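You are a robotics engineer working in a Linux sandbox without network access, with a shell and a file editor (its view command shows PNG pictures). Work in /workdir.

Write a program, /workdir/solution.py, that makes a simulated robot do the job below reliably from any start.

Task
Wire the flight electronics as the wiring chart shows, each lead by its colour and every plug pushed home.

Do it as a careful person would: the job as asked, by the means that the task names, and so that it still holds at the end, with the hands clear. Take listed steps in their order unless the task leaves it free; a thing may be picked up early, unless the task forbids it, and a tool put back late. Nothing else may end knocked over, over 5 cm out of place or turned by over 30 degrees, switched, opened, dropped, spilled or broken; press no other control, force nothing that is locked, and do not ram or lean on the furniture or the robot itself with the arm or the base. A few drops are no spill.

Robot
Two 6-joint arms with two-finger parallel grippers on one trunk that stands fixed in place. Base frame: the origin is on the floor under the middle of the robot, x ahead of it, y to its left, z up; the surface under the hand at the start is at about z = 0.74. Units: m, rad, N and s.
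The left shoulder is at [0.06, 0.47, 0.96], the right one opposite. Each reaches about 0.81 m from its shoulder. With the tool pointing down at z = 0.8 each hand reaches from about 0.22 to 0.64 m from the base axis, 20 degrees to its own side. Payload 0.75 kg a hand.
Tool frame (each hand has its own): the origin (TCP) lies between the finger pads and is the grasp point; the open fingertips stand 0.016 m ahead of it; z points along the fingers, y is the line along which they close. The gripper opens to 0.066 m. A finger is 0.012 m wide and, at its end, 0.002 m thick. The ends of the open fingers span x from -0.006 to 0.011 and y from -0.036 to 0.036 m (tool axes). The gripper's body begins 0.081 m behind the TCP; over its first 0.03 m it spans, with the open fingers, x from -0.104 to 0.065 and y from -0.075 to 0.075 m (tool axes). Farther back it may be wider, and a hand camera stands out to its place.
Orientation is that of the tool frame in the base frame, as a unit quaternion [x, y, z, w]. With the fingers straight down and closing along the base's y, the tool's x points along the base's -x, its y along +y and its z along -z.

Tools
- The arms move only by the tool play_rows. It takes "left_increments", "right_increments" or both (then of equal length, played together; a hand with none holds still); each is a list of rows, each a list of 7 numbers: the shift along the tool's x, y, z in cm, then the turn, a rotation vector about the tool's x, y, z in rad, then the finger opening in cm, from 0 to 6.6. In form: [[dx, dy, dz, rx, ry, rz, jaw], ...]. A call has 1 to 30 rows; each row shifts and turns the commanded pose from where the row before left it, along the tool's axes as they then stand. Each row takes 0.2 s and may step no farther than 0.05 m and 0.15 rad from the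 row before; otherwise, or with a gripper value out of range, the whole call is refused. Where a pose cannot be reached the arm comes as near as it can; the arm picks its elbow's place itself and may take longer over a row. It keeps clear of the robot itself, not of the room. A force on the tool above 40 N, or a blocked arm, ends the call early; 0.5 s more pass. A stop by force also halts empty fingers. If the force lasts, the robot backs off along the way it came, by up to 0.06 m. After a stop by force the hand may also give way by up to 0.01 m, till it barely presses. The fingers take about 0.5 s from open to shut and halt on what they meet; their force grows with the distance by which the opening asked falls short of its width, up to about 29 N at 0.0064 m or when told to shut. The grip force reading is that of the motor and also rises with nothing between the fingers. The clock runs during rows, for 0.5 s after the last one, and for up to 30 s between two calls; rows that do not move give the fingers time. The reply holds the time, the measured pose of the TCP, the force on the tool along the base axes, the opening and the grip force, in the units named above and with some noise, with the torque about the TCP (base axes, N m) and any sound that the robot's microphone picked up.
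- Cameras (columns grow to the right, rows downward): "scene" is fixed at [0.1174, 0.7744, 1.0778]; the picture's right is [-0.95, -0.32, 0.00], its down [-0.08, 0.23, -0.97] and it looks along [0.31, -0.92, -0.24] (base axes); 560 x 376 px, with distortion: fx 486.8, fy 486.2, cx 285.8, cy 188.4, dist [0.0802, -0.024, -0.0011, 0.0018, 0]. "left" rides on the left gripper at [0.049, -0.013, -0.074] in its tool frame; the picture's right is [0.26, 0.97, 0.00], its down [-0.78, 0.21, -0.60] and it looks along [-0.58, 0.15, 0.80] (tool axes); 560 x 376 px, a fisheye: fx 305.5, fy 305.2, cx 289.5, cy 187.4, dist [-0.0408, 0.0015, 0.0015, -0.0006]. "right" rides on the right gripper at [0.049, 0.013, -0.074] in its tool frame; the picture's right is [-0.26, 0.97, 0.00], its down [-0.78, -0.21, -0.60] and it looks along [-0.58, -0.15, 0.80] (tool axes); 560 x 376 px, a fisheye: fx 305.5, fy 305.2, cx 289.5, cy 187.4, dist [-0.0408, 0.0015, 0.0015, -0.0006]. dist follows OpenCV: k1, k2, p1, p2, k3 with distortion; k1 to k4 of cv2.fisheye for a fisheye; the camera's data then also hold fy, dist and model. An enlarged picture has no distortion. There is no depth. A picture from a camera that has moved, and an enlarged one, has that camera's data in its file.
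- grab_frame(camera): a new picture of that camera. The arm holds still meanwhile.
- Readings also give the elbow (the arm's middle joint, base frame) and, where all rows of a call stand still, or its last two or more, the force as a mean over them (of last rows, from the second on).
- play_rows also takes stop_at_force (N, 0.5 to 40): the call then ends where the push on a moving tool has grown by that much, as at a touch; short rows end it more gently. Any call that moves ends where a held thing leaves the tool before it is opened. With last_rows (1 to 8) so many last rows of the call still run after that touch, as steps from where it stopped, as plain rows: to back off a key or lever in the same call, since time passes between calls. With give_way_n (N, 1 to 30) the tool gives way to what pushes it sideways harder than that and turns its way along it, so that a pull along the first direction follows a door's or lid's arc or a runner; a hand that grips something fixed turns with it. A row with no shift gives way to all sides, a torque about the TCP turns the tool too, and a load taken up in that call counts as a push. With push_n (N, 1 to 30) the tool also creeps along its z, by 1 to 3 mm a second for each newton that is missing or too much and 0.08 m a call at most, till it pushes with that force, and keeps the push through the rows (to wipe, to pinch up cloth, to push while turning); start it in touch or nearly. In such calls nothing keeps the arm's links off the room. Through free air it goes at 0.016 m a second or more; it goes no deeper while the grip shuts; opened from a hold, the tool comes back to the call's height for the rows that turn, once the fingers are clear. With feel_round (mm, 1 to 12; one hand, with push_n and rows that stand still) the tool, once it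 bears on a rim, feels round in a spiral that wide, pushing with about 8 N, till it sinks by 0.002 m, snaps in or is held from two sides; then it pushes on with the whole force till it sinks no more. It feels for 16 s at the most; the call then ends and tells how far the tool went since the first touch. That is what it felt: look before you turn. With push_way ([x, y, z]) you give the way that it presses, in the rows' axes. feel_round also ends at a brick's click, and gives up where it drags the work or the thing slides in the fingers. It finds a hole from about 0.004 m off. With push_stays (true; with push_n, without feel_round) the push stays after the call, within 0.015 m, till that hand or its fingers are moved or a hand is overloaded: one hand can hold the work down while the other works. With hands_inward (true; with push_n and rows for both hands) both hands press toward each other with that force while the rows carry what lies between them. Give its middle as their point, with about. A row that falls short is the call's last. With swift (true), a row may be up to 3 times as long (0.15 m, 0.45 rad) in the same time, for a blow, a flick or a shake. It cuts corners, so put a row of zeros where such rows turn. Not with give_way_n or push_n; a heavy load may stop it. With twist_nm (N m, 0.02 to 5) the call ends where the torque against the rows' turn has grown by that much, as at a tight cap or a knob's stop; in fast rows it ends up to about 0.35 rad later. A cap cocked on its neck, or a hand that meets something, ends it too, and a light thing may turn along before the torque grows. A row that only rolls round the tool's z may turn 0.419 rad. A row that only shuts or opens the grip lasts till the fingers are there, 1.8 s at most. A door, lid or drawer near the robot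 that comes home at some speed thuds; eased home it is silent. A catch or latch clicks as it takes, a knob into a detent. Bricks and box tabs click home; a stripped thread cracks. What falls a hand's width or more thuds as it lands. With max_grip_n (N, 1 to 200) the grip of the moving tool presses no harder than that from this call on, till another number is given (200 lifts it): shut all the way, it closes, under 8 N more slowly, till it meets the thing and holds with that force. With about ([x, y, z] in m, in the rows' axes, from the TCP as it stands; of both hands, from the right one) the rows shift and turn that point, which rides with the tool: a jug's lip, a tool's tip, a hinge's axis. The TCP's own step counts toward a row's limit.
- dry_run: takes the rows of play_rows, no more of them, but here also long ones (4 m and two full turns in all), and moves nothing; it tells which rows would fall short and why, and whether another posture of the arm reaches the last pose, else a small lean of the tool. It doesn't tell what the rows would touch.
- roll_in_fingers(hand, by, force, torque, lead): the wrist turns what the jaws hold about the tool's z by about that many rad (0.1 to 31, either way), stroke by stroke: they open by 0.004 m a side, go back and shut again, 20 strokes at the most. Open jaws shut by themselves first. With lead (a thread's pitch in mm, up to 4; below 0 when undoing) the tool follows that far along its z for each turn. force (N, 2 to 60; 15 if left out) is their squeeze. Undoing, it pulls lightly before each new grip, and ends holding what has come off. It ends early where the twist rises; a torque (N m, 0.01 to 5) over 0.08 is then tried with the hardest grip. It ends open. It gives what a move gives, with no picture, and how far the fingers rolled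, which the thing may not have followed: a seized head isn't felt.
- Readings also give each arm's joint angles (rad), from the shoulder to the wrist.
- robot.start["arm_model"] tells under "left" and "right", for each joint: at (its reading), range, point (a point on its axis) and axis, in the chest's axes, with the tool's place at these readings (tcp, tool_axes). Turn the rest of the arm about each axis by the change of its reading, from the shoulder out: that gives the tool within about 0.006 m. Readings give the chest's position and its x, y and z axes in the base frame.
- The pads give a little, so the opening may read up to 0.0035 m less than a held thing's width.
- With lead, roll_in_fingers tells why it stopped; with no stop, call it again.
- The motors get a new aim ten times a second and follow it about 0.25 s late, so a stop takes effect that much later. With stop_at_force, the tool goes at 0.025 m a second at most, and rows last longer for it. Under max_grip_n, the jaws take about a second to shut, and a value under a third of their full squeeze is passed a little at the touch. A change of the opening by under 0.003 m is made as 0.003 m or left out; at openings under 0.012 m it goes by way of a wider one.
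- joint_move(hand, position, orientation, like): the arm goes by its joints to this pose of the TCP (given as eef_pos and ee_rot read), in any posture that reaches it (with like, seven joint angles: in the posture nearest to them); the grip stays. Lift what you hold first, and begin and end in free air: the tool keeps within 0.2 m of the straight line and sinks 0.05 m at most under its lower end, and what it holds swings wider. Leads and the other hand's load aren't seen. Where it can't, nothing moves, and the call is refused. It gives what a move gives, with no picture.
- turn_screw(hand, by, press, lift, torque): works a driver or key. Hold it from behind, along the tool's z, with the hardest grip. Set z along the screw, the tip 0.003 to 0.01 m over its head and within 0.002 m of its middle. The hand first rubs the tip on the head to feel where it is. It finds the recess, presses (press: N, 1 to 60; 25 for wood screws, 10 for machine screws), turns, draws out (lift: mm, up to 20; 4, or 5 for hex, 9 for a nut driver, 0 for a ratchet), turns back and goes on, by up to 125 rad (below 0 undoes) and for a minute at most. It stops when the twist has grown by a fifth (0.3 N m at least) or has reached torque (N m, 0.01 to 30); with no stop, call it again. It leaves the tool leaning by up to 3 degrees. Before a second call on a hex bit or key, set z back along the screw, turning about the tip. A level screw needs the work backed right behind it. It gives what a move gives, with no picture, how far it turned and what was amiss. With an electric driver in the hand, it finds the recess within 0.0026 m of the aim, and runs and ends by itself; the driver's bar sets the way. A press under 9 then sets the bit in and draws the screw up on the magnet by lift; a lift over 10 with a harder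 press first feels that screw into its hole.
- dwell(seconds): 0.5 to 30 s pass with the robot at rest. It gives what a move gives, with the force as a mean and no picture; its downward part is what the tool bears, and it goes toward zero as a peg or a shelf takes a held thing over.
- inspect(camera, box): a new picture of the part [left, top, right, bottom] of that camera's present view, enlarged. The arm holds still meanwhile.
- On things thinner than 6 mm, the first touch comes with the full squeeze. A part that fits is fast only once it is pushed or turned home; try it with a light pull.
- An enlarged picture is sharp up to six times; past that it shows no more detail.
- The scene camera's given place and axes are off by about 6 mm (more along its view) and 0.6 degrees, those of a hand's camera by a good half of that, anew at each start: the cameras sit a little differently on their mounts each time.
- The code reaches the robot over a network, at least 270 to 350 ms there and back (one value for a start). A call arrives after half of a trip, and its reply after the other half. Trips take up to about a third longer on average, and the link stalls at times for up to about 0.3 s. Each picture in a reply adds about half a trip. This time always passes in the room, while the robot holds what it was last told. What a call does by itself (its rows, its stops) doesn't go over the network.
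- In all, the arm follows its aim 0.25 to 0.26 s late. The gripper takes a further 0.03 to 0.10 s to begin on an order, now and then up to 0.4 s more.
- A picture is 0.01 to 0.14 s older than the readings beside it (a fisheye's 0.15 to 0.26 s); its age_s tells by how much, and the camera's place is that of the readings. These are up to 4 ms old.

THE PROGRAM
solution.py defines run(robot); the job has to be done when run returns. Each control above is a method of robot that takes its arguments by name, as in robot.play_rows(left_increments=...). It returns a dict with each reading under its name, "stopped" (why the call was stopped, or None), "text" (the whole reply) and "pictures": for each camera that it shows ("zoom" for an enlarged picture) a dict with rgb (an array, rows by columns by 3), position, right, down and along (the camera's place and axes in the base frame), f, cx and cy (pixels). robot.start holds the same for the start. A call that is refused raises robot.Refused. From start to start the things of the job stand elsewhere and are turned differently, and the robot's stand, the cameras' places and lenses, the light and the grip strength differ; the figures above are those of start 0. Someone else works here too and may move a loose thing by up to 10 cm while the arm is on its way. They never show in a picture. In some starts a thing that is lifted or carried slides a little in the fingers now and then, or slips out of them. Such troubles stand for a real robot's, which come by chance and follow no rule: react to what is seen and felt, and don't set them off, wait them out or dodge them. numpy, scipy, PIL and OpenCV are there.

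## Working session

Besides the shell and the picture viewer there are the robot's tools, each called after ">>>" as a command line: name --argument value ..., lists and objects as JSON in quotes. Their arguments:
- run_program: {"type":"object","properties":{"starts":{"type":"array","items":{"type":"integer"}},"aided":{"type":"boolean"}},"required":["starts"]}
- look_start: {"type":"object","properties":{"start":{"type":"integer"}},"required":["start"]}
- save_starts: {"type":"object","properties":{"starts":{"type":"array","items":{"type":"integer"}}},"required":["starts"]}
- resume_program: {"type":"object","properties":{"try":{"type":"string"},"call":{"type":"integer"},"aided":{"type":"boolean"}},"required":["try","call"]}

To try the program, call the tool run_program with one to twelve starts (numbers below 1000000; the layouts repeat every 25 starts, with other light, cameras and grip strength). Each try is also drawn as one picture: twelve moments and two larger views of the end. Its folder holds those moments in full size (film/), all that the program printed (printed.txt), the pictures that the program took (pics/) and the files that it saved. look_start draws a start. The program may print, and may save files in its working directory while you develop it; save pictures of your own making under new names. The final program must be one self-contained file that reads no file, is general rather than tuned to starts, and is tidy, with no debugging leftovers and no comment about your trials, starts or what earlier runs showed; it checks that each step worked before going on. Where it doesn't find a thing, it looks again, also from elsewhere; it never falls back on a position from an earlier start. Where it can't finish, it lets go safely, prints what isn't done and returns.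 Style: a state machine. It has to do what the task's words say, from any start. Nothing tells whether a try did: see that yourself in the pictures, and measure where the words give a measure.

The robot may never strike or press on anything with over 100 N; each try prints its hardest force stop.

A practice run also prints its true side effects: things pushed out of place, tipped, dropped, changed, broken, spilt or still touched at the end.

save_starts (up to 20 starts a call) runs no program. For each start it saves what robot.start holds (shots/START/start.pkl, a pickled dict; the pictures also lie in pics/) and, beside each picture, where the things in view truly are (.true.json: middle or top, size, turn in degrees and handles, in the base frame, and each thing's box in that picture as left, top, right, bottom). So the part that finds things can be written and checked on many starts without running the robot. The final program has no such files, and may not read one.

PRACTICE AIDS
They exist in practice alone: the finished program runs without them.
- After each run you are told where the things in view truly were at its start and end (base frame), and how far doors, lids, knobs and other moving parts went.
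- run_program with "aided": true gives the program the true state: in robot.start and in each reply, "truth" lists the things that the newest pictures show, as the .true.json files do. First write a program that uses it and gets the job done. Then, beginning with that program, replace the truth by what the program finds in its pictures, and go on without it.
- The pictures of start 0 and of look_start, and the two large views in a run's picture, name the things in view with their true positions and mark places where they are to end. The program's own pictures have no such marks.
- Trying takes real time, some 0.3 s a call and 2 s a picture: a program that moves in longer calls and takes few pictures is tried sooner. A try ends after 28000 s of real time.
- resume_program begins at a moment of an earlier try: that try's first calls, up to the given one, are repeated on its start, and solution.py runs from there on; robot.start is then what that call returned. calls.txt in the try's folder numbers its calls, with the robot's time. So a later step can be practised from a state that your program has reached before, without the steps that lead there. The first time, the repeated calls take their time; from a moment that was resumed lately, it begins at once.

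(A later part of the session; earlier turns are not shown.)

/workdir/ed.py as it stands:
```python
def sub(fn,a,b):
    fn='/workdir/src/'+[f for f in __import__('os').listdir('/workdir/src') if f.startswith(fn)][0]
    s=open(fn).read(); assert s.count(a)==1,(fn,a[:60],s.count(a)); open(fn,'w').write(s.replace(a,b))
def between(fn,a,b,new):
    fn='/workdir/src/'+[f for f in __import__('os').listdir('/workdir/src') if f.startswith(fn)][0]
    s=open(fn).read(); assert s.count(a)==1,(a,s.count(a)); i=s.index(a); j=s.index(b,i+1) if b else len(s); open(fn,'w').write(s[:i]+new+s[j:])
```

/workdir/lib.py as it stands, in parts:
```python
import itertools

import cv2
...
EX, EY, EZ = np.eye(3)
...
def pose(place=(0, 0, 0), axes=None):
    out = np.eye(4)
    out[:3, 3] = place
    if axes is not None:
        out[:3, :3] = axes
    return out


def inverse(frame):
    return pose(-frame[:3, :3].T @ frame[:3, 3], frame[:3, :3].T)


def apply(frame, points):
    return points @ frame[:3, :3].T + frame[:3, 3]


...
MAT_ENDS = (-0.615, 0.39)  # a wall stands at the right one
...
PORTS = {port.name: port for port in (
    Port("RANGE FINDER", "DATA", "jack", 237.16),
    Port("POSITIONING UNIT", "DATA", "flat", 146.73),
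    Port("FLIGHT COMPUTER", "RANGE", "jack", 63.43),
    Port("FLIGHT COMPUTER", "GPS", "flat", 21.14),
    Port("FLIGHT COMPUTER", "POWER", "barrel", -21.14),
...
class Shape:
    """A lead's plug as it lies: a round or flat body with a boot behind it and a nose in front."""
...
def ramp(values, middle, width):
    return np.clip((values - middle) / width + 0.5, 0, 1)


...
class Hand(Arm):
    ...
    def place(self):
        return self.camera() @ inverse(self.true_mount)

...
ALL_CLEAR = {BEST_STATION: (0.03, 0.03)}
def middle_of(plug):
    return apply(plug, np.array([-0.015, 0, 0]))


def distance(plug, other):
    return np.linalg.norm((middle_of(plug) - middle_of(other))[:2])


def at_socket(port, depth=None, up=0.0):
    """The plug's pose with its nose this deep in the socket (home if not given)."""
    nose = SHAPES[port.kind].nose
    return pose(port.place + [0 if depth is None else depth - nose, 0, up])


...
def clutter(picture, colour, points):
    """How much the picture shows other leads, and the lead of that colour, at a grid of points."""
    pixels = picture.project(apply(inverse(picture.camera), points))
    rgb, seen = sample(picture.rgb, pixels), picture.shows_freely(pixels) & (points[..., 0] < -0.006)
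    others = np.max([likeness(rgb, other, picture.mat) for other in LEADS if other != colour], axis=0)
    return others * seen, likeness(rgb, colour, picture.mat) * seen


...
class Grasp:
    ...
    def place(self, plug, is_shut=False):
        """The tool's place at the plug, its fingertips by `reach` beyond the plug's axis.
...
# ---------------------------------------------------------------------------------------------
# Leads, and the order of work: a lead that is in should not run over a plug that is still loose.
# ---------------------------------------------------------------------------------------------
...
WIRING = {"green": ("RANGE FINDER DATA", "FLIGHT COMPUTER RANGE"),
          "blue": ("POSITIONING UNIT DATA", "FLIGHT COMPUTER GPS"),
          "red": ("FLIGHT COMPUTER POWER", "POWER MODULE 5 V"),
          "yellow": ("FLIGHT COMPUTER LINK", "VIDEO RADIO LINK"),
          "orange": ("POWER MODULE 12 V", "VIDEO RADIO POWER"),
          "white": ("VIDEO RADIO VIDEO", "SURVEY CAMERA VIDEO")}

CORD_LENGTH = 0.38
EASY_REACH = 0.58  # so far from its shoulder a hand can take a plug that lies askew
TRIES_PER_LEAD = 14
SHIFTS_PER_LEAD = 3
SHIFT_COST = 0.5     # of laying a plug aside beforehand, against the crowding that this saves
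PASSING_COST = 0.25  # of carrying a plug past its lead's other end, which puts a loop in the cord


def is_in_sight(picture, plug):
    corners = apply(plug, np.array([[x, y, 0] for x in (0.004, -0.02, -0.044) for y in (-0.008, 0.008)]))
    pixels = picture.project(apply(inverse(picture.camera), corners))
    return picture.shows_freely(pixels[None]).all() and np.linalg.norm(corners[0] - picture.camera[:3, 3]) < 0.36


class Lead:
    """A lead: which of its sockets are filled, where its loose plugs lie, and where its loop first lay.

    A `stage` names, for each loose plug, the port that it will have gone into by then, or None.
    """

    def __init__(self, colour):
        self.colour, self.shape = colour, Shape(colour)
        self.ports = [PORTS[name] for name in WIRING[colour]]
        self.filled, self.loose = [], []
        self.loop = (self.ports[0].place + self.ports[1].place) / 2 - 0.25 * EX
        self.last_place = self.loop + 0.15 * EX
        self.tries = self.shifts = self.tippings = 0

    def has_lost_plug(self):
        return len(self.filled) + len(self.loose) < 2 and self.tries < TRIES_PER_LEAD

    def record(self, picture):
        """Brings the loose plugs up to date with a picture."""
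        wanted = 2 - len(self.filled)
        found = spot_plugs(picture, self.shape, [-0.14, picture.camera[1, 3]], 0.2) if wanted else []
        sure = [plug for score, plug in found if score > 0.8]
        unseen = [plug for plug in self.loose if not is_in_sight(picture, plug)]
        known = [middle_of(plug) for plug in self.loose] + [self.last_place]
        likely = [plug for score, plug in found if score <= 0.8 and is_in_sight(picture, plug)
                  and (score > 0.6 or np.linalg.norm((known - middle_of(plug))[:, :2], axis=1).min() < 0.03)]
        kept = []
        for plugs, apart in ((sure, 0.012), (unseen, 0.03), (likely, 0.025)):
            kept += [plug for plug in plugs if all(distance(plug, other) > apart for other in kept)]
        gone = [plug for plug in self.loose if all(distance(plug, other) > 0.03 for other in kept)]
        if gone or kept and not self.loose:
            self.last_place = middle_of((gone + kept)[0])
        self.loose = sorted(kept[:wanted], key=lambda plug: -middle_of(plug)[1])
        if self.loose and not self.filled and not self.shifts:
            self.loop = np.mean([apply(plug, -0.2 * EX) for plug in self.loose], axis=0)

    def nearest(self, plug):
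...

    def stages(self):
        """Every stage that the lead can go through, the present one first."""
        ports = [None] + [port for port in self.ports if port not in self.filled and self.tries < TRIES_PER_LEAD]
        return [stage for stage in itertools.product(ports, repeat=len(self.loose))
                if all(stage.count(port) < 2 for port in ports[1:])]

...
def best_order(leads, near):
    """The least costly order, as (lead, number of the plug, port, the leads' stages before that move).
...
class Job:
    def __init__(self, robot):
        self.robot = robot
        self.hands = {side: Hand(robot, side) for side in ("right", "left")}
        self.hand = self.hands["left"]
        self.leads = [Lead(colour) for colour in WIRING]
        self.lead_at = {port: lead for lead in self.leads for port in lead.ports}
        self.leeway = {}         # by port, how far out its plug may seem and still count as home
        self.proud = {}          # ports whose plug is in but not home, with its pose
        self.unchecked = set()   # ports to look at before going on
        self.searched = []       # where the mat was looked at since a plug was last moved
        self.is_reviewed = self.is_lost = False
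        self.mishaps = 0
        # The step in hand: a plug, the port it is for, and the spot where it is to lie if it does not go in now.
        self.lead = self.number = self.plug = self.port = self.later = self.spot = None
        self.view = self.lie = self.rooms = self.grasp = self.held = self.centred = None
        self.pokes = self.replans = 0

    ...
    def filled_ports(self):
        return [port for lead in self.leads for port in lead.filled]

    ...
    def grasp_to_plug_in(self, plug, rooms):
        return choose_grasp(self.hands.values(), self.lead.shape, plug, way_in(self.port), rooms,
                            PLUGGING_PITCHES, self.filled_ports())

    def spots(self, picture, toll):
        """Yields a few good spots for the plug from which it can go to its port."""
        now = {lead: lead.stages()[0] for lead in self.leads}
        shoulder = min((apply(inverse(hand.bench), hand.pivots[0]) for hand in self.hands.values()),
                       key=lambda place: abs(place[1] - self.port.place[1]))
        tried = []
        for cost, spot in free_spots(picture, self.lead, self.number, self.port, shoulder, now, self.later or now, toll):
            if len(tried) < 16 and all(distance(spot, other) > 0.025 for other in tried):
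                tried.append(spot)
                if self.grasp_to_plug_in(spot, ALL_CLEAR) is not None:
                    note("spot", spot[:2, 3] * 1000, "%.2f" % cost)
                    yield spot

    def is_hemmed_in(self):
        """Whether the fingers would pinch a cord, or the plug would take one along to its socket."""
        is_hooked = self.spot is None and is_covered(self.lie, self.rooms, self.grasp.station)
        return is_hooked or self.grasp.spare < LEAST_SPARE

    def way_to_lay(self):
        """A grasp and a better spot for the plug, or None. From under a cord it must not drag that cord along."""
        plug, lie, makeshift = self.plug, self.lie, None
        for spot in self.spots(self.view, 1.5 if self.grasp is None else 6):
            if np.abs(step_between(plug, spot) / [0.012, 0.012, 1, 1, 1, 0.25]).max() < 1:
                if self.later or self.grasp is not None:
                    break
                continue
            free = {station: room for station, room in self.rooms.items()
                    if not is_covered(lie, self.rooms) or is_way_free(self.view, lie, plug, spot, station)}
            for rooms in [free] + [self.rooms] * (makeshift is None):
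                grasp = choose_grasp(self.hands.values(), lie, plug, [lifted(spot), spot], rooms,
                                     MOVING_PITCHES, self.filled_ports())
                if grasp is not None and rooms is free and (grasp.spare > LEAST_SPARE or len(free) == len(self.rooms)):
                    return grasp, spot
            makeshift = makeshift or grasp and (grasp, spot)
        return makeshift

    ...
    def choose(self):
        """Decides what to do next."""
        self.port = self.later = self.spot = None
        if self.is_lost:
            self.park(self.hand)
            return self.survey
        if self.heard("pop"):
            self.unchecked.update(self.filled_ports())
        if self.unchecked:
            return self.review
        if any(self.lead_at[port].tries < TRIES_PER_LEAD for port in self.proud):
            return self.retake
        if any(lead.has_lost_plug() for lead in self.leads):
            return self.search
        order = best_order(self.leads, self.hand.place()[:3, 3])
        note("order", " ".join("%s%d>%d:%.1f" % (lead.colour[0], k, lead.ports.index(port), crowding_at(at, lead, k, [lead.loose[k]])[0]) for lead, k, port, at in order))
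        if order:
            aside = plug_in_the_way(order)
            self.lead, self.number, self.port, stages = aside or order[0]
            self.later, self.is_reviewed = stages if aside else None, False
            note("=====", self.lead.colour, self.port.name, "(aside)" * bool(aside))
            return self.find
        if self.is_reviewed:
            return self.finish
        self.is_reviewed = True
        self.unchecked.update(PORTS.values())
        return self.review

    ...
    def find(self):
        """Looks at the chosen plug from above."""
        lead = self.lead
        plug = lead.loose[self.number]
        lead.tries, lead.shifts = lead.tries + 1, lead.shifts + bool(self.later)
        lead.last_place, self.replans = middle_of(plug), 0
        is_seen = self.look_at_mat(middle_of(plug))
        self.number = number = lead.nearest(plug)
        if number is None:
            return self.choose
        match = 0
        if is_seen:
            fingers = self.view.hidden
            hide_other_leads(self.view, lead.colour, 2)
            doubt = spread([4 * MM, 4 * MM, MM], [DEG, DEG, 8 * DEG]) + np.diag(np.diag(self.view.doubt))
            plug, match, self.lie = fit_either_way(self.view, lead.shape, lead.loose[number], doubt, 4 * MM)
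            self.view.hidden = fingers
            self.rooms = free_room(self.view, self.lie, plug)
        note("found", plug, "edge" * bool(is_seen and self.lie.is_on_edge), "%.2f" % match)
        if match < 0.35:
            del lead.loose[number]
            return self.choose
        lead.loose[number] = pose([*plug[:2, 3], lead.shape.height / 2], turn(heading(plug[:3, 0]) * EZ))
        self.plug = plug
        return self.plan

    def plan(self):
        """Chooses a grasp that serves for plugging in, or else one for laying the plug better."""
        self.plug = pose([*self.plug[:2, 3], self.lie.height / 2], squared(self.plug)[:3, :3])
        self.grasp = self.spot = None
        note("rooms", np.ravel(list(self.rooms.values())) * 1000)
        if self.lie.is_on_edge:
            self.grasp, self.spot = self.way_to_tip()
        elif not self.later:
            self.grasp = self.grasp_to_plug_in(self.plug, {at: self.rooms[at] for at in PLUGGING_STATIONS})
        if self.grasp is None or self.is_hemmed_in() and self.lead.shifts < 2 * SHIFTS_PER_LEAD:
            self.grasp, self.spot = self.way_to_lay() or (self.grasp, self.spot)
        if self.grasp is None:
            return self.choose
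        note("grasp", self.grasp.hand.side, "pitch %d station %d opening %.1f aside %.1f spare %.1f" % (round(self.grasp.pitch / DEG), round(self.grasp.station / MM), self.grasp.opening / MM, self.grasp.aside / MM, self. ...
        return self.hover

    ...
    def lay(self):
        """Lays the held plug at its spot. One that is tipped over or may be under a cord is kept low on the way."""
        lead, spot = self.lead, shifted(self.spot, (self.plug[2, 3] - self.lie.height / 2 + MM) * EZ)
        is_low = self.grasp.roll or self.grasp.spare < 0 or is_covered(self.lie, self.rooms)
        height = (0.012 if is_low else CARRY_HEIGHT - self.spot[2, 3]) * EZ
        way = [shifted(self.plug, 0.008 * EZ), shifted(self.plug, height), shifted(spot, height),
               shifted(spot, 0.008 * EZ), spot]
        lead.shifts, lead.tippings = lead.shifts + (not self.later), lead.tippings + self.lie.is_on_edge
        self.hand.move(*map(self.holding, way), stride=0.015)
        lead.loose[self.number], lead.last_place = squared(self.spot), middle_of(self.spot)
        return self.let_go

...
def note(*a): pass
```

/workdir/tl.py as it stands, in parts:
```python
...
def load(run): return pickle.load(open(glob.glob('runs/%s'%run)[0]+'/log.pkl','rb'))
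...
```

```bash
cd /workdir && python3 -c "
import pickle
L=pickle.load(open('tmp/layouts.pkl','rb'))
for k,(b,d) in sorted(L.items()):
    print(k,[round(v) for v in b],' '.join(c[0]+':'+'/'.join('%d,%d,%d'%tuple(round(v) for v in p) for p in ps) for c,ps in d.items()))
"
```

```text
0 [510, -15] g:-62,139,0/-63,82,0 b:-59,294,20/-44,238,10 r:-92,-143,10/-84,-198,10 y:-100,2,30/-82,-55,20 o:-110,-364,10/-99,-419,10 w:-77,-263,20/-65,-318,20
1 [564, -14] g:-110,96,20/-123,35,20 b:-51,262,0/-58,203,-10 r:-57,-139,-20/-74,-192,-20 y:-48,0,0/-44,-54,0 o:-94,-347,0/-95,-402,0 w:-155,-159,0/-153,-215,0
2 [563, -12] g:-95,112,10/-75,56,0 b:-44,269,-10/-56,214,-10 r:-78,-140,-20/-106,-187,-30 y:-96,-43,0/-96,-97,0 o:-147,-365,-20/-158,-420,-20 w:-125,-266,-10/-132,-322,-10
3 [554, -9] g:-86,132,-10/-98,77,-10 b:-72,248,30/-43,200,30 r:-124,-114,-20/-140,-168,-20 y:-81,21,0/-82,-35,0 o:-110,-366,30/-80,-414,30 w:-95,-238,-20/-328,-592,-100
4 [563, -12] g:-96,121,-10/-105,65,-10 b:-81,252,-10/-94,197,-10 r:-89,-160,-20/-110,-213,-20 y:-76,13,10/-63,-42,10 o:-88,-422,-10/-98,-477,-10 w:-77,-256,10/-331,-589,-100
5 [506, -14] g:-119,86,-10/-130,32,-10 b:-108,240,10/-99,185,10 r:-112,-133,0/-116,-187,0 y:-65,-57,20/-44,-109,20 o:-63,-373,20/-46,-426,20 w:-96,-270,10/-86,-326,10
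6 [557, -16] g:-120,131,30/-99,80,10 b:-38,280,-10/-50,225,-10 r:-106,-157,-20/-128,-209,-20 y:-85,9,10/-77,-46,0 o:-197,-369,30/-170,-417,30 w:-122,-274,20/-80,-326,20
7 [562, -10] g:-84,130,0/-86,74,0 b:-90,241,-30/-115,191,-30 r:-149,-114,20/-136,-174,10 y:-46,-69,0/-47,-124,0 o:-155,-347,40/-123,-392,40 w:-170,-233,-30/-203,-281,-30
8 [557, -11] g:-56,139,0/-52,83,0 b:-95,229,0/-92,172,0 r:-80,-150,-10/-95,-205,-20 y:-92,7,20/-69,-43,10 o:-53,-347,0/-50,-405,-10 w:-72,-248,10/-73,-305,0
9 [560, -8] g:-104,102,-20/-116,55,-20 b:-131,260,20/-114,206,20 r:-144,-154,-30/-180,-200,140 y:-120,10,-10/-147,-62,-10 o:-120,-369,20/-101,-422,20 w:-23,174,20/-53,-291,0
10 [511, -14] g:-121,77,-30/-138,22,-30 b:-125,229,20/-102,175,20 r:-144,-100,30/-119,-149,30 y:-45,-10,0/-47,-67,0 o:-124,-398,-30/-160,-444,-30 w:-96,-293,30/-60,-342,30
11 [561, -11] g:-51,89,-10/-75,41,-20 b:-52,275,-30/-77,224,-30 r:-138,-145,-10/-137,-201,-10 y:-63,-13,-10/-78,-70,-30 o:-116,-383,0/-117,-439,0 w:-335,184,110/-160,-235,10
12 [561, -10] g:-151,104,30/-119,51,20 b:-80,230,0/-81,174,0 r:-132,-145,10/-123,-201,10 y:-90,-26,-20/-112,-78,-20 o:-50,-422,-20/-68,-475,-20 w:-128,-341,-10/-332,-586,-100
13 [561, -17] g:-48,132,-20/-64,78,-10 b:-80,273,0/-83,217,0 r:-72,-131,-10/-76,-187,-10 y:-98,-35,-20/-125,-88,-30 o:-94,-417,-30/-123,-465,-30 w:-162,-234,-20/-182,-288,-20
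14 [556, -13] g:-60,136,0/-66,79,-10 b:-74,255,-20/-93,202,-20 r:-80,-135,10/-70,-191,10 y:-47,7,0/-48,-50,0 o:-178,-344,-30/-203,-394,-30 w:-54,-363,10/-331,-589,-100
15 [555, -66] g:-53,83,-10/-89,36,-10 b:-95,237,0/-96,181,0 r:-106,-131,40/-74,-177,30 y:-99,-24,-10/-113,-81,-20 o:-46,-430,10/-40,-485,10 w:-98,-289,10/-86,-345,10
16 [558, -11] g:-57,114,-30/-81,64,-30 b:-53,279,0/-51,222,0 r:-162,-98,30/-141,-169,20 y:-66,-64,0/-69,-118,10 o:-122,-376,30/-98,-426,30 w:-157,-265,40/-333,-594,-100
17 [559, -13] g:-107,131,20/-87,78,20 b:-94,248,-20/-112,194,-20 r:-95,-152,30/-60,-198,30 y:-83,6,0/-80,-50,0 o:-137,-377,20/-120,-431,20 w:-75,-267,0/-72,-323,-20
18 [553, -12] g:-50,93,-10/-63,38,-10 b:-47,222,-20/-63,168,-20 r:-74,-163,-10/-89,-218,-20 y:-65,-49,-30/-91,-100,-30 o:-176,-376,-20/-192,-408,-20 w:-99,-346,20/-329,-576,100
19 [558, -66] g:-101,111,-10/-112,55,-10 b:-58,284,0/-62,228,0 r:-72,-112,30/-48,-164,20 y:-129,-2,20/-108,-56,20 o:-168,-284,10/-156,-340,10 w:-329,257,-100/-73,-339,0
20 [560, -13] g:-76,124,-10/-83,67,-10 b:-95,235,0/-96,178,0 r:-108,-116,10/-96,-171,10 y:-124,4,20/-111,-50,20 o:-152,-377,30/-126,-429,20 w:-122,-269,0/-118,-323,0
21 [563, -14] g:-77,81,10/-62,27,10 b:-63,234,-20/-83,181,-20 r:-100,-152,20/-81,-204,20 y:-120,-35,30/-94,-87,30 o:-69,-366,10/-62,-422,10 w:-118,-271,-10/-132,-322,-10
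22 [555, -7] g:-72,131,0/-75,75,0 b:-173,143,10/-159,87,10 r:-84,-160,-10/-75,-214,-20 y:-54,-38,10/-59,-93,10 o:-77,-407,-20/-96,-460,-20 w:-53,-273,-30/-329,-595,-100
23 [560, -15] g:-120,117,20/-99,65,20 b:-103,235,-30/-135,188,-30 r:-104,-165,20/-98,-223,10 y:-80,-55,-10/-86,-107,0 o:-149,-296,0/-144,-351,10 w:-333,376,110/-334,199,-100
24 [556, -18] g:-105,137,20/-90,82,20 b:-93,240,-30/-118,190,-30 r:-153,-126,20/-138,-181,10 y:-56,-29,0/-60,-88,-10 o:-95,-388,20/-77,-440,20 w:-333,377,110/-69,-256,-10
```

```bash
cd /workdir
cp -r src src_026; ls runs | tail -40 | tr '\n' ' '; grep -E "=====|found|spot|lying|grasp" runs/026_start22/trace.txt | cut -c1-230 | head -40
```

```text
018_start3 018_start4 019_start1 019_start2 019_start3 019_start5 020_start1 020_start2 020_start3 020_start5 021_start2 022_start4 022_start6 022_start7 022_start8 023_start10 023_start11 023_start12 023_start13 023_start14 023_start15 023_start16 023_start9 024_start10 025_start16 025_start17 025_start18 025_start19 025_start20 025_start21 025_start22 025_start23 026_start0 026_start1 026_start10 026_start11 026_start19 026_start2 026_start22 026_start24 16 lying {'red': [(-75, -162, -10), (-78, -213, -20)], 'white': [(-51, -277, -30)]}
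16 lying {'red': [(-75, -162, -10), (-78, -213, -20)], 'orange': [(-77, -407, -20), (-96, -460, -20)], 'white': [(-51, -277, -30), (-329, -595, -100)]}
16 lying {'green': [(-74, 130, 0), (-76, 74, 0)], 'blue': [(-177, 143, 20), (-161, 88, 20)], 'red': [(-75, -162, -10), (-78, -213, -20)], 'yellow': [(-59, -39, 10)], 'orange': [(-77, -407, -20), (-96, -460, -20)], 'white': [(-51, 
16 lying {'green': [(-74, 130, 0), (-76, 74, 0)], 'blue': [(-174, 138, 10), (-160, 84, 10)], 'red': [(-75, -162, -10), (-78, -213, -20)], 'yellow': [(-59, -39, 10)], 'orange': [(-77, -407, -20), (-96, -460, -20)], 'white': [(-51, 
19 lying {'green': [(-74, 130, 0), (-86, 75, 0)], 'blue': [(-160, 90, 20)], 'red': [(-84, -160, -10), (-75, -214, -20)], 'yellow': [(-54, -38, 10), (-59, -93, 10)], 'orange': [(-77, -407, -20), (-96, -460, -20)], 'white': [(-53, -
21 lying {'green': [(-72, 131, 0), (-75, 75, 0)], 'blue': [(-173, 143, 10), (-159, 87, 10)], 'red': [(-84, -160, -10), (-75, -214, -20)], 'yellow': [(-54, -38, 10), (-59, -93, 10)], 'orange': [(-77, -407, -20), (-96, -460, -20)], 
21 ===== blue POSITIONING UNIT DATA (aside)
23 lying {'green': [(-70, 131, 0), (-75, 75, 0)], 'blue': [(-173, 144, 10), (-160, 88, 10)], 'red': [(-84, -160, -10), (-75, -214, -20)], 'yellow': [(-54, -38, 10), (-59, -93, 10)], 'orange': [(-77, -407, -20), (-96, -460, -20)], 
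23 found [-160.0 148.0 3.7 -0.4 -0.1 14.1]  1.00
23 spot [-50.0 166.0] 0.23
23 spot [-200.0 196.0] 0.25
23 grasp left pitch 15 station 18 opening 26.3 aside 2.5 spare -2.7 relay roll 0 covered
33 ===== green RANGE FINDER DATA 
35 lying {'green': [(-72, 132, 0), (-76, 74, 0)], 'blue': [(-215, 196, 0), (-160, 88, 10)], 'red': [(-84, -160, -10), (-75, -214, -20)], 'yellow': [(-54, -38, 10), (-59, -93, 10)], 'orange': [(-77, -407, -20), (-96, -460, -20)], '
35 found [-61.4 73.6 3.7 0.1 -0.1 -2.7]  0.99
35 grasp left pitch 15 station 18 opening 25.2 aside 0.0 spare 19.9  roll 0 
61 ===== blue FLIGHT COMPUTER GPS 
63 lying {'green': [(-71, 137, -50)], 'blue': [(-213, 198, 20), (-160, 88, 10)], 'red': [(-84, -160, -10), (-75, -214, -20)], 'yellow': [(-54, -38, 10), (-59, -93, 10)], 'orange': [(-77, -407, -20), (-96, -460, -20)], 'white': [(-
63 found [-146.3 92.2 2.9 -0.2 -0.1 14.1]  0.99
63 grasp left pitch 30 station 18 opening 31.3 aside 0.0 spare 16.9  roll 0 
87 ===== green FLIGHT COMPUTER RANGE 
89 lying {'green': [(-70, 137, -50)], 'blue': [(-213, 198, 20)], 'red': [(-84, -160, -10), (-75, -214, -20)], 'yellow': [(-54, -38, 10), (-59, -93, 10)], 'orange': [(-77, -407, -20), (-96, -460, -20)], 'white': [(-53, -273, -30), 
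89 found [-59.1 125.3 4.3 -0.2 -0.1 -49.6]  0.99
89 grasp left pitch 25 station 18 opening 25.2 aside 0.0 spare 19.9  roll 0 
114 ===== blue POSITIONING UNIT DATA 
116 lying {'blue': [(-210, 199, 50)], 'red': [(-84, -160, -10), (-75, -214, -20)], 'yellow': [(-54, -38, 10), (-59, -93, 10)], 'orange': [(-77, -407, -20), (-96, -460, -20)], 'white': [(-53, -273, -30), (-329, -595, -100)]}
116 found [-202.5 212.6 3.4 0.1 -0.0 54.5]  1.00
116 grasp left pitch 15 station 18 opening 31.3 aside 0.0 spare 16.9  roll 0 
140 ===== white VIDEO RADIO VIDEO 
143 lying {'red': [(-75, -162, -10), (-77, -213, -20)], 'yellow': [(-54, -38, 10)], 'orange': [(-76, -406, -20), (-109, -450, 150)], 'white': [(-50, -277, -30), (-82, -326, -40)]}
143 found [-39.2 -284.4 5.1 0.2 -0.6 -33.7]  0.99
143 grasp right pitch 15 station 18 opening 33.4 aside 0.0 spare 15.8  roll 0 
172 lying {'red': [(-80, -161, -10), (-77, -214, -20)], 'yellow': [(-58, -39, 10), (-52, -93, 10)], 'orange': [(-76, -406, -20), (-109, -450, 150)]}
174 lying {'red': [(-84, -161, -10), (-77, -214, -20)], 'yellow': [(-58, -39, 10), (-52, -93, 10)], 'orange': [(-76, -406, -20), (-98, -458, -20)], 'white': [(-78, -330, -10)]}
174 ===== yellow VIDEO RADIO LINK 
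176 lying {'red': [(-76, -161, -10), (-77, -214, -20)], 'yellow': [(-56, -38, 10), (-52, -93, 10)], 'orange': [(-76, -406, -20), (-98, -458, -20)]}
176 found [-38.8 -92.1 5.0 0.1 0.0 7.7]  0.98
176 grasp right pitch 15 station 18 opening 31.3 aside 0.0 spare 16.9  roll 0 
206 lying {'red': [(-76, -161, -10), (-77, -214, -20)], 'yellow': [(-56, -38, 10)], 'orange': [(-76, -406, -20), (-98, -458, -20)], 'white': [(-80, -328, 0)]}
206 ===== yellow FLIGHT COMPUTER LINK 
```

```bash
cd /workdir && cat showlog.py bird.py mkjob.py t_smoke.py sm.py tr.sh
```

```text
import sys,pickle,cv2,numpy as np,glob
# showlog.py run cols size call...
run=glob.glob('runs/%s*'%sys.argv[1])[0]; cols,size=int(sys.argv[2]),int(sys.argv[3])
s,L=pickle.load(open(run+'/log.pkl','rb')); T=[]
for c in map(int,sys.argv[4:]):
    o=L[c-1][2]
    if not o.get('pictures'): print('no picture at',c); continue
    p=list(o['pictures'].values())[-1]; im=np.ascontiguousarray(p['rgb'][::-1,::-1,::-1]); f=size/im.shape[1]
    im=cv2.resize(im,None,fx=f,fy=f,interpolation=cv2.INTER_AREA if f<1 else cv2.INTER_CUBIC); cv2.putText(im,str(c),(3,16),0,0.6,(0,255,255),2); T.append(im)
rows=[]
for i in range(0,len(T),cols):
    r=T[i:i+cols]; c=np.zeros((max(t.shape[0] for t in r),size*cols,3),np.uint8)
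    for j,t in enumerate(r): c[:t.shape[0],j*size:j*size+t.shape[1]]=t[:,:size]
    rows.append(c)
cv2.imwrite('tmp/a.png',np.vstack(rows))
# bird.py RUN:call ... -> bird's-eye views (x up, y left), grid 5 cm
from tl import *
import re
def bird(run,n,cell=0.0011):
    d=glob.glob('runs/%s*'%run)[0]; s,L=load(d[5:]); T=open(d+'/trace.txt').read()
    b=np.array(re.search(r'bench \[(.*?)\]',T).group(1).split(),float); bench=pose(b[:3]/1000,turn(b[3:]*DEG))
    e=np.array(re.search(r'^%d fix .*?\[(.*?)\]'%n,T,re.M).group(1).split(),float)
    p=pic_of(L,n); r=inverse(bench)@p.read; cam=pose(r[:3,3]+e[:3]/1000,r[:3,:3]@turn(e[3:]/57))
    y0=round(cam[1,3]/0.05)*0.05
    x,y=np.meshgrid(np.arange(0.02,-0.28,-cell),np.arange(y0+0.2,y0-0.2,-cell),indexing='ij')
    px=p.project(apply(inverse(cam),np.stack([x,y,0*x+0.003],-1))); im=np.ascontiguousarray(sample(p.rgb,px)[:,:,::-1].astype(np.uint8))
    for g in np.arange(0,-0.28,-0.05): im[int((0.02-g)/cell),::4]=0
    for g in np.arange(y0+0.15,y0-0.2,-0.05): c=int((y0+0.2-g)/cell); im[::4,c]=0; cv2.putText(im,'%d'%round(g*1000),(c-14,im.shape[0]-4),0,0.35,(0,255,255),1)
    for q in PORTS.values(): cv2.circle(im,(int((y0+0.2-q.place[1])/cell),int(0.02/cell)),3,(255,0,255),-1)
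    cv2.putText(im,'%s:%d'%(run[-2:],n),(3,14),0,0.5,(0,255,255),1)
    return im
if __name__=='__main__':
    ims=[bird(a.split(':')[0],int(a.split(':')[1])) for a in sys.argv[1:]]; sheet(ims,min(3,len(ims)),ims[0].shape[1])
# rebuild a Job by replaying a log through lib (no robot):  job=replay(run,n)
import pickle,glob,sys
import numpy as np
def replay(run,n,src=None):
    d=glob.glob('/workdir/runs/%s*'%run)[0]
    s,L=pickle.load(open(d+'/log.pkl','rb'))
    G={'__name__':'sol'}; exec(compile(open(src or d+'/solution.py').read(),'solution.py','exec'),G)
    class Stop(Exception): pass
    class R:
        Refused=KeyError; start=s; i=0
        def __getattr__(r,name):
            def f(**k):
                if r.i>=n: raise Stop()
                assert L[r.i][0]==name,(r.i,name); r.i+=1; return L[r.i-1][2]
            return f
    job=G['Job'](R())
    try: job.run()
    except Stop: pass
    return job,G,L
import pickle,numpy as np,lib as G,sys
G.note=lambda *a: print(*[np.round(x,3).ravel()[:6] if isinstance(x,np.ndarray) else x for x in a]) if a[0] in('order','grasp','hover','found','STATE','MISHAP','close') else 0
import traceback; G.traceback=traceback
s,L=pickle.load(open('runs/%s/log.pkl'%sys.argv[1],'rb'))
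class Stop(Exception): pass
class R:
    Refused=KeyError; start=s; i=0
    def __getattr__(r,name):
        def f(**k):
            if r.i>=int(sys.argv[2]) or L[r.i][0]!=name: print('stop',r.i); raise Stop()
            r.i+=1; return L[r.i-1][2]
        return f
try: G.Job(R()).run()
except Stop: pass
# sm.py RUN  : compact summary of a trace
import sys,re,glob
for d in sorted(glob.glob('runs/%s'%sys.argv[1]) or glob.glob('runs/%s*'%sys.argv[1])):
    print('#####',d); out=''
    for l in open(d+'/trace.txt'):
        w=l.split()
        if len(w)<2: continue
        n,k=w[0],w[1]; v=re.findall(r'\[([^\]]*)\]',l)
        def tri(i,m=3): return ','.join(v[i].split()[:m])
        if k=='=====': out+='\n%s %s:'%(n,' '.join(w[2:]).replace('FLIGHT COMPUTER','FC').replace('VIDEO RADIO','VR').replace('POWER MODULE','PM').replace('POSITIONING UNIT','PU').replace('RANGE FINDER','RF').replace('SURVEY CAMERA','SC'))
        elif k=='found' and float(w[-1])<0.35: out+=' nf'
        elif k=='hover' and float(w[-1])<0.45: out+=' nh'
        elif k=='close' and float(w[-1])<0.45: out+=' nc'
        elif k=='grasp': out+=' |G%s %s%s/%s s%s%s'%(n,w[2][0],w[4],w[6],w[12],('R' if 'relay' in l else '')+('T' if 'roll 0' not in l and 'roll' in l else '')+('c' if 'covered' in l else ''))
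        elif k=='gripped': out+=' w'+w[-1]
        elif k=='STATE' and w[2] in('put_back','finish','recover'): out+=' '+w[2]
        elif k=='STATE' and w[2] in('review','search'):
            m=re.search(r' %s(\d+)$'%w[2][:3],out)
            out=(out[:m.start()]+' %s%d'%(w[2][:3],int(m.group(1))+1)) if m else out+' %s1'%w[2][:3]
        elif k=='MISHAP': out+=' MISHAP('+l.strip()[-70:]+')'
        elif k=='poke': out+=' p'
        elif k=='missed': out+='-'
        elif k=='push' and int(w[2])>5: out=re.sub(r' P[\d:.-]+$','',out)+' P'+w[2]+':'+tri(0,1)
        elif k=='TEXT': out+=' <'+','.join([a for a,b in (('blk','blocked'),('F40','passed its limit'),('snap','snap'),('pop','pop'),('click','click'),('thud','thud'),('left','left the'),('reach','out of reach')) if b in l] or [' '.join(w[3:])[:60]])+'>'
        elif k=='gap':
            g,m=map(float,v[0].split()[:2])
            if not re.search(r'rev\d+$',out) or g>0.8 or m<6: out+=' gap(%s%.1f,%.1f)'%('' if not re.search(r'rev\d+$',out) else ''.join(x[0] for x in l.split('[')[0].split()[2:])+' ',g,m)
    if len(sys.argv)>2: out='\n'.join(l for l in out.split('\n') if not re.fullmatch(r'\d+ [^:]*: \|G\d+ \S+ s[\d.]+(R w[\d.]+| w[\d.]+ p (P\S+ )?<snap> (P\S+ )?gap\((-[\d.]+|0\.\d),\S+)( sea\d)?( rev12 finish)?',l))
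    print(out)
#!/bin/bash
awk -v a=$2 -v b=$3 '$1>=a && $1<=b' runs/$1/trace.txt | grep -vE "STATE|rooms|${4:-zzzz}" | cut -c1-${5:-150}; echo
```

```bash
cd /workdir && cat > t_spread.py <<'E'
import re,glob,numpy as np,lib as G
rows=[];lays=[]
for d in sorted(glob.glob('runs/02[2356]_*')):
    filled={}; cur=None; spot=None; last={}
    for l in open(d+'/trace.txt'):
        w=l.split()
        if len(w)<2: continue
        v=re.findall(r'\[([^\]]*)\]',l)
        if w[1]=='=====': cur=w[2]; port=' '.join(x for x in w[3:] if x[0]!='(')
        elif w[1]=='found' and v and float(w[-1])>0.6:
            p=np.array(v[0].split(),float)
            if cur in filled and len(filled[cur])==1 and (d,cur) not in last:
                last[(d,cur)]=1
                rows.append((cur,round(p[1]-G.PORTS[list(filled[cur])[0]].place[1]*1000),round(p[0]),round(p[5]),round(p[3]),d[5:]))
        elif w[1]=='gap':
            nm=' '.join(l.split('[')[0].split()[2:]); g,m=map(float,v[0].split()[:2])
            c=[c for c in G.WIRING if nm in G.WIRING[c]][0]
            if m>4: filled.setdefault(c,set()).add(nm)
for c in G.WIRING:
    print(c,' '.join('%d:%d(x%d)'%(r[1],r[3],r[2]) for r in sorted(rows,key=lambda r:r[1]) if r[0]==c))
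E
python3 t_spread.py; python3 showlog.py 026_start22 2 560 12 15 21 23
```

```text
green -223:-34(x-126) -222:-31(x-125) -213:-22(x-52) -201:-27(x-61) -112:-50(x-59) -99:-16(x-56) 7:80(x-117) 38:-3(x-169) 45:-32(x-39) 47:15(x-141) 47:-18(x-86) 47:-19(x-86) 51:0(x-65) 57:-17(x-80) 62:1(x-58) 63:-30(x-56) 63:15(x-103) 66:-16(x-34) 69:-3(x-71) 72:-10(x-44) 74:20(x-107) 76:17(x-92) 77:0(x-49) 78:0(x-40) 79:14(x-91) 114:57(x-158) 177:43(x-135)
blue -125:-29(x-176) -67:9(x-90) -22:-13(x-95) 53:11(x-49) 131:-12(x-22) 131:16(x-70) 139:-3(x-44) 139:-3(x-44) 146:0(x-49) 191:54(x-202) 198:-20(x-31) 210:-19(x-45) 214:25(x-64) 215:24(x-86) 218:4(x-74) 220:29(x-78) 221:21(x-75) 232:33(x-77) 235:33(x-63) 237:29(x-58) 243:11(x-36) 245:30(x-97) 246:43(x-118) 253:27(x-30) 254:11(x-34) 258:40(x-67) 279:42(x-47)
red -226:-67(x-78) -201:-24(x-76) -198:-33(x-95) -198:16(x-80) -194:-28(x-116) -187:10(x-60) -186:-31(x-122) -184:-40(x-111) -183:-14(x-75) -180:-12(x-68) -176:-4(x-43) -175:-18(x-60) -175:-26(x-91) -168:11(x-53) -167:-2(x-62) -163:-26(x-126) -155:-8(x-76) -144:18(x-120) -142:10(x-29) -140:14(x-28) -28:-23(x-63) 3:-38(x-114) 5:53(x-162) 23:-11(x-81) 23:2(x-78) 45:20(x-128) 46:19(x-128) 54:19(x-140)
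yellow -122:-111(x-132) -53:-22(x-63) -46:-1(x-69) -42:-22(x-75) -39:1(x-64) -32:-4(x-75) -21:-57(x-69) 67:10(x-82) 67:3(x-35) 71:-1(x-66) 74:4(x-72) 75:-5(x-105) 77:11(x-55) 77:14(x-71) 136:-79(x-76) 267:49(x-83) 268:35(x-44) 268:35(x-45) 278:49(x-84) 283:64(x-114) 290:46(x-46) 294:39(x-32) 294:43(x-33) 298:71(x-142) 309:72(x-117) 310:71(x-117) 311:84(x-117) 312:47(x-35)
orange -306:-61(x-88) -304:-66(x-51) -295:-59(x-109) -288:-58(x-86) -276:-49(x-171) -267:-52(x-105) -256:-37(x-83) -250:-21(x-118) -242:-53(x-154) -241:-36(x-99) -217:-61(x-106) -214:-31(x-109) -214:-2(x-101) -198:-71(x-110) -195:35(x-64) -191:-11(x-90) -177:-31(x-50) -172:-38(x-81) -164:-17(x-75) -163:-2(x-140) -156:3(x-32) -152:-4(x-39) -146:-4(x-81) -118:-55(x-138) -118:-47(x-140) -110:-4(x-123) -109:7(x-100) -97:-107(x-160)
white -99:-2(x-101) -53:-39(x-108) -37:5(x-50) -35:7(x-52) 2:6(x-114) 15:-3(x-67) 42:52(x-113) 77:2(x-110) 85:-13(x-56) 98:-72(x-50) 102:-42(x-159) 108:60(x-64) 111:74(x-115) 121:44(x-48) 122:79(x-145) 124:13(x-144) 126:15(x-82) 126:-10(x-54) 128:25(x-153) 140:-1(x-19) 150:0(x-62) 150:2(x-63) 155:-57(x-90) 166:-102(x-70) 180:10(x-64) 205:59(x-132) 205:46(x-143) 279:48(x-99)
```

View /workdir/tmp/a.png

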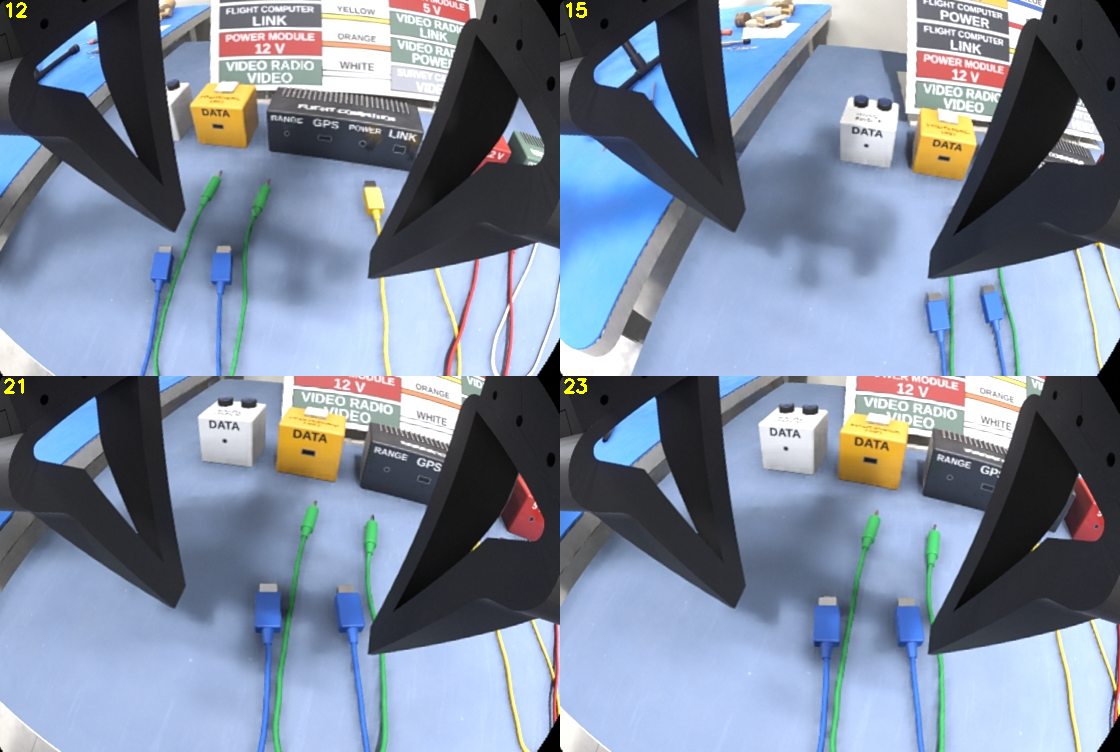

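```bash
cd /workdir && cat > tmp/e1.py <<'E'
from ed import *
between('h','CORD_LENGTH = 0.38','def is_in_sight','''CORD_LENGTH = 0.38
EASY_REACH = 0.58      # so far from its shoulder a hand can take a plug that lies askew
TRIES_PER_LEAD = 16
SHIFTS_PER_LEAD = 4
FRONT_ROW = -0.035     # cords that come down from the sockets do not reach plugs that lie so close to the units
ACROSS = np.arange(MAT_ENDS[0] + 0.1, MAT_ENDS[1] - 0.06, 0.005)
SOCKET_GAP = 0.042     # wanted between a loose plug and one that is in
PLUG_GAP = 0.038       # wanted between two loose plugs
EASY_SPREAD = 0.17     # with a lead's plugs farther apart than this, the cord turns the loose one
TANGLE_COST = 3        # costs are counted in plugs laid aside

Loose = collections.namedtuple("Loose", "lead number x y port")


''')
between('h','''class Lead:''','''    def has_lost_plug''','''class Lead:
    """A lead: which of its sockets are filled, and where its loose plugs lie, the left one first."""

    def __init__(self, colour):
        self.colour, self.shape = colour, Shape(colour)
        self.ports = [PORTS[name] for name in WIRING[colour]]
        self.filled, self.loose = [], []
        self.last_place = (self.ports[0].place + self.ports[1].place) / 2 - 0.1 * EX
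        self.tries = self.shifts = self.tippings = 0

''')
sub('h','''        if self.loose and not self.filled and not self.shifts:
            self.loop = np.mean([apply(plug, -0.2 * EX) for plug in self.loose], axis=0)
''','')
between('h','    def stages(self):',None,'''    def loose_plugs(self):
        """The loose plugs, each with the port that it can go to without passing the other."""
        ports = [port for port in self.ports if port not in self.filled]
        if len(self.loose) == 1:
            ports.sort(key=lambda port: abs(port.place[1] - self.loose[0][1, 3]))
        plugs = sorted(enumerate(self.loose), key=lambda entry: -middle_of(entry[1])[1])
        return [Loose(self, number, plug[0, 3], middle_of(plug)[1], port) for (number, plug), port in zip(plugs, ports)]


def crowding(gap, wanted):
    return np.clip((wanted - gap) / 0.01, 0, 3) ** 2


def passes(start, end, mark):
    return (start - mark) * (end - mark) < 0


def place_costs(plug, moves, filled):
    """What it costs if a loose plug stays as it lies (first entry) or is laid at each place of the front row.

    `moves` are the plugs of the lead that is to go in next, in their turn; `filled` are the ports in use by then.
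    """
    ys = np.r_[plug.y, ACROSS]
    costs = 1 + 3 * np.abs(ys - plug.y) + 100 * (plug.lead.shifts >= SHIFTS_PER_LEAD)
    for port in filled:
        is_on_the_way = plug in moves and passes(plug.y, plug.port.place[1], port.place[1])
        costs += crowding(np.abs(ys - port.place[1]), SOCKET_GAP)
        costs += TANGLE_COST * passes(plug.y, ys, port.place[1]) * (not is_on_the_way)
    costs[0] = 0
    for move in itertools.takewhile(lambda move: move is not plug, moves):
        goal = move.port.place[1]
        costs += crowding(np.abs(ys - goal), SOCKET_GAP)
        costs[0] += TANGLE_COST * passes(move.y, goal, plug.y) * ramp(-plug.x, 0.06, 0.02)
        if (plug.y - move.y) * (plug.port.place[1] - goal) > 0:
            costs += (TANGLE_COST if plug in moves else 1) * passes(ys, plug.port.place[1], goal)
        if plug in moves:
            costs += np.abs(ys - goal) + (np.maximum(np.abs(ys - goal) - EASY_SPREAD, 0) / 0.09) ** 2
    return costs


def neighbour_costs(left, right, lead):
    """What each pair of places costs for two loose plugs side by side, where this lead is to go in next.

    If only one of its sockets comes between the plugs of another lead, the two cords may end up hooked together.
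    """
    def enclosed(first, second):
        return sum(sign * passes(first, second, port.place[1]) for sign, port in zip((1, -1), lead.ports))

    lefts, rights = np.r_[left.y, ACROSS][:, None], np.r_[right.y, ACROSS]
    gaps = lefts - rights
    gaps[0] += min(0.2 * abs(left.x - FRONT_ROW), 0.012)
    gaps[:, 0] += min(0.2 * abs(right.x - FRONT_ROW), 0.012)
    costs = crowding(gaps, PLUG_GAP)
    costs[0, 0] = 0
    if left.lead is right.lead is not lead:
        twist = 2 * enclosed(lefts, rights) - enclosed(left.port.place[1], right.port.place[1])
        costs += TANGLE_COST * (np.abs(twist) > 1)
    return costs


def make_room(row, moves, filled):
    """The cheapest way to clear these moves, keeping the row's order: its cost, and the row as it then lies."""
    totals, trail = place_costs(row[0], moves, filled), []
    for left, right in zip(row, row[1:]):
        table = totals[:, None] + neighbour_costs(left, right, moves[0].lead)
        trail.append(table.argmin(axis=0))
        totals = table.min(axis=0) + place_costs(right, moves, filled)
    chosen = [totals.argmin()]
    for before in reversed(trail):
        chosen.insert(0, before[chosen[0]])
    return totals.min(), [plug._replace(x=FRONT_ROW, y=ACROSS[k - 1]) if k else plug for plug, k in zip(row, chosen)]


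def best_plan(row, filled):
    """The cheapest order of the leads, a half done one first: for each its moves, and the row that clears them."""
    leads = list(dict.fromkeys(plug.lead for plug in row))
    plans = {frozenset(): (0, row, [])}
    for count in range(len(leads)):
        longer = {}
        for done, (cost, rest, steps) in plans.items():
            to_do = [lead for lead in leads if lead not in done]
            in_use = filled + [plug.port for plug in row if plug.lead in done]
            for lead in [lead for lead in to_do if lead.filled] or to_do:
                for moves in itertools.permutations(plug for plug in rest if plug.lead is lead):
                    more, cleared = make_room(rest, moves, in_use)
                    total, key = cost + more * (1 - 0.02 * count), done | {lead}
                    if key not in longer or total < longer[key][0]:
                        left = [plug for plug in cleared if plug.lead is not lead]
                        longer[key] = total, left, steps + [(moves, cleared)]
        plans = longer
    return plans[frozenset(leads)][2]


def next_step(leads, filled):
    """The plug to take next and the spot where it is to be laid aside, or None if it can go in."""
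    row = [plug for lead in leads if lead.tries < TRIES_PER_LEAD for plug in lead.loose_plugs()]
    row.sort(key=lambda plug: -plug.y)
    if not row:
        return None, None
    plan = best_plan(row, filled)
    note("order", describe(row, plan))
    moves, cleared = plan[0]
    bounds = [np.inf] + [plug.y for plug in row] + [-np.inf]
    shifts = [(min(bounds[k] - after.y, after.y - bounds[k + 2]), k) for k, after in enumerate(cleared)
              if after is not row[k]]
    if not shifts:
        return moves[0], None
    k = max(shifts)[1]
    return row[k], pose([FRONT_ROW, cleared[k].y, row[k].lead.shape.height / 2])


def free_spots(picture, leads, lead, number, port, wanted, shoulder, toll):
    """Poses on the mat for a loose plug, as (cost, pose), best first: clear of the others, and near the `wanted` one.

    With none wanted, they are on the way to its port and within easy reach from this shoulder, and each metre from
    where the plug lies costs `toll`.
    """
    here, goal = middle_of(lead.loose[number]), port.place[1]
    x, y = (grid.ravel() for grid in np.meshgrid(np.arange(FRONT_ROW, -0.2, -0.015), ACROSS))
    if wanted is None:
        costs = toll * np.hypot(x - here[0], y - here[1]) + np.abs(y - goal) + 3 * np.abs(x + 0.06)
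        costs += 20 * np.maximum(np.hypot(x - shoulder[0], y - shoulder[1]) - EASY_REACH, 0)
    else:
        costs = 100 * np.hypot(0.4 * (x - wanted[0, 3]), y - wanted[1, 3])
    for other in leads:
        ends = [(at_socket(used), SOCKET_GAP) for used in other.filled]
        ends += [(plug, PLUG_GAP) for k, plug in enumerate(other.loose) if other is not lead or k != number]
        for end, gap in ends:
            mark = middle_of(end)
            costs += 0.3 * crowding(np.abs(y - mark[1]), gap)
            costs += TANGLE_COST * passes(here[1], y, mark[1]) * (not passes(here[1], goal, mark[1]))
            costs += 100 * (other is lead) * np.maximum(np.hypot(x - mark[0], y - mark[1]) - 0.7 * CORD_LENGTH, 0)
    places = np.c_[x, y, np.full(len(x), lead.shape.height / 2)]
    if picture is not None:
        patch = np.array([[ahead, aside, -lead.shape.height / 2] for ahead in np.arange(-0.034, 0, 0.003)
                          for aside in np.arange(-0.018, 0.0181, 0.002)])
        costs += 10 * (clutter(picture, lead.colour, places[:, None] + patch)[0] > 0.55).mean(axis=1)
    return [(costs[k], pose(places[k])) for k in np.argsort(costs)[:400]]


''')
sub('h','# Leads, and the order of work: a lead that is in should not run over a plug that is still loose.','''# Leads, and the order of work. The leads go in one by one. Plugs that a cord would be dragged over are first laid
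# in a row close before the units, between the sockets, where it passes behind them.''')
sub('a','import itertools\n','import collections\nimport itertools\n')
between('j','''        now = {lead: lead.stages()[0] for lead in self.leads}''','''    def is_hemmed_in''','''        shoulder = min((apply(inverse(hand.bench), hand.pivots[0]) for hand in self.hands.values()),
                       key=lambda place: abs(place[1] - self.port.place[1]))
        tried = []
        for cost, spot in free_spots(picture, self.leads, self.lead, self.number, self.port, self.wanted, shoulder, toll):
            if len(tried) < 16 and all(distance(spot, other) > 0.012 + 0.002 * len(tried) for other in tried):
                tried.append(spot)
                if self.wanted is not None or self.grasp_to_plug_in(spot, ALL_CLEAR) is not None:
                    note("spot", spot[:2, 3] * 1000, "%.2f" % cost)
                    yield spot

''')
sub('j','if self.later or self.grasp is not None:','if self.wanted is not None or self.grasp is not None:')
sub('j','self.port = self.later = self.spot = None\n        if self.is_lost','self.port = self.wanted = self.spot = None\n        if self.is_lost')
sub('j','self.port = self.later = self.spot = None\n        self.view','self.port = self.wanted = self.spot = None\n        self.view')
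between('j','        order = best_order(','        if self.is_reviewed:\n            return self.finish','''        plug, self.wanted = next_step(self.leads, self.filled_ports())
        if plug is not None:
            self.lead, self.number, self.port, self.is_reviewed = plug.lead, plug.number, plug.port, False
            note("=====", self.lead.colour, self.port.name, "(aside)" * (self.wanted is not None))
            return self.find
''')
sub('j','lead.shifts + bool(self.later)','lead.shifts + (self.wanted is not None)')
sub('j','elif not self.later:','elif self.wanted is None:')
sub('j','lead.shifts + (not self.later)','lead.shifts + (self.wanted is None)')
E
python3 tmp/e1.py 2>&1 || PYTHONPATH=. python3 tmp/e1.py; grep -n "later" src/*.py
cat >> dev.py <<'E'
def describe(row,plan):
    out=[]
    for moves,cleared in plan:
        was={(p.lead,p.number):p for p in row}
        out.append(' '.join('%s%d@%d'%(p.lead.colour[0],p.lead.ports.index(p.port),round(p.y*1000)) for p in cleared if p!=was[p.lead,p.number])+' '+''.join('%s%d'%(p.lead.colour[0].upper(),p.lead.ports.index(p.port)) for p in moves))
        row=cleared
    return ','.join(out)
E
sed -i 's|echo -e "\\ndef note(\*a): pass" >> lib.py|echo -e "\\ndef note(*a): pass" >> lib.py; sed -n "/^def describe/,\\$p" dev.py >> lib.py|' build.sh; cat build.sh; ./build.sh; tail -12 lib.py | cut -c1-80
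```

```text
#!/bin/bash
# build.sh -> lib.py + solution.py with dev wrapper;  build.sh final -> clean solution.py
cd /workdir
cat src/a_*.py src/[c-y]_*.py > tmp/body.py
cat src/[a-y]_*.py > lib.py; echo -e "\ndef note(*a): pass" >> lib.py; sed -n "/^def describe/,\$p" dev.py >> lib.py
if [ "$1" == final ]; then cat src/[a-y]_*.py | grep -v '^ *note(' > solution.py
else cat src/[a-y]_*.py dev.py > solution.py; fi
python3 -m py_compile solution.py && rm -rf __pycache__

def run(robot):
    Job(robot).run()

def note(*a): pass
def describe(row,plan):
    out=[]
    for moves,cleared in plan:
        was={(p.lead,p.number):p for p in row}
        out.append(' '.join('%s%d@%d'%(p.lead.colour[0],p.lead.ports.index(p.por
        row=cleared
    return ','.join(out)
```

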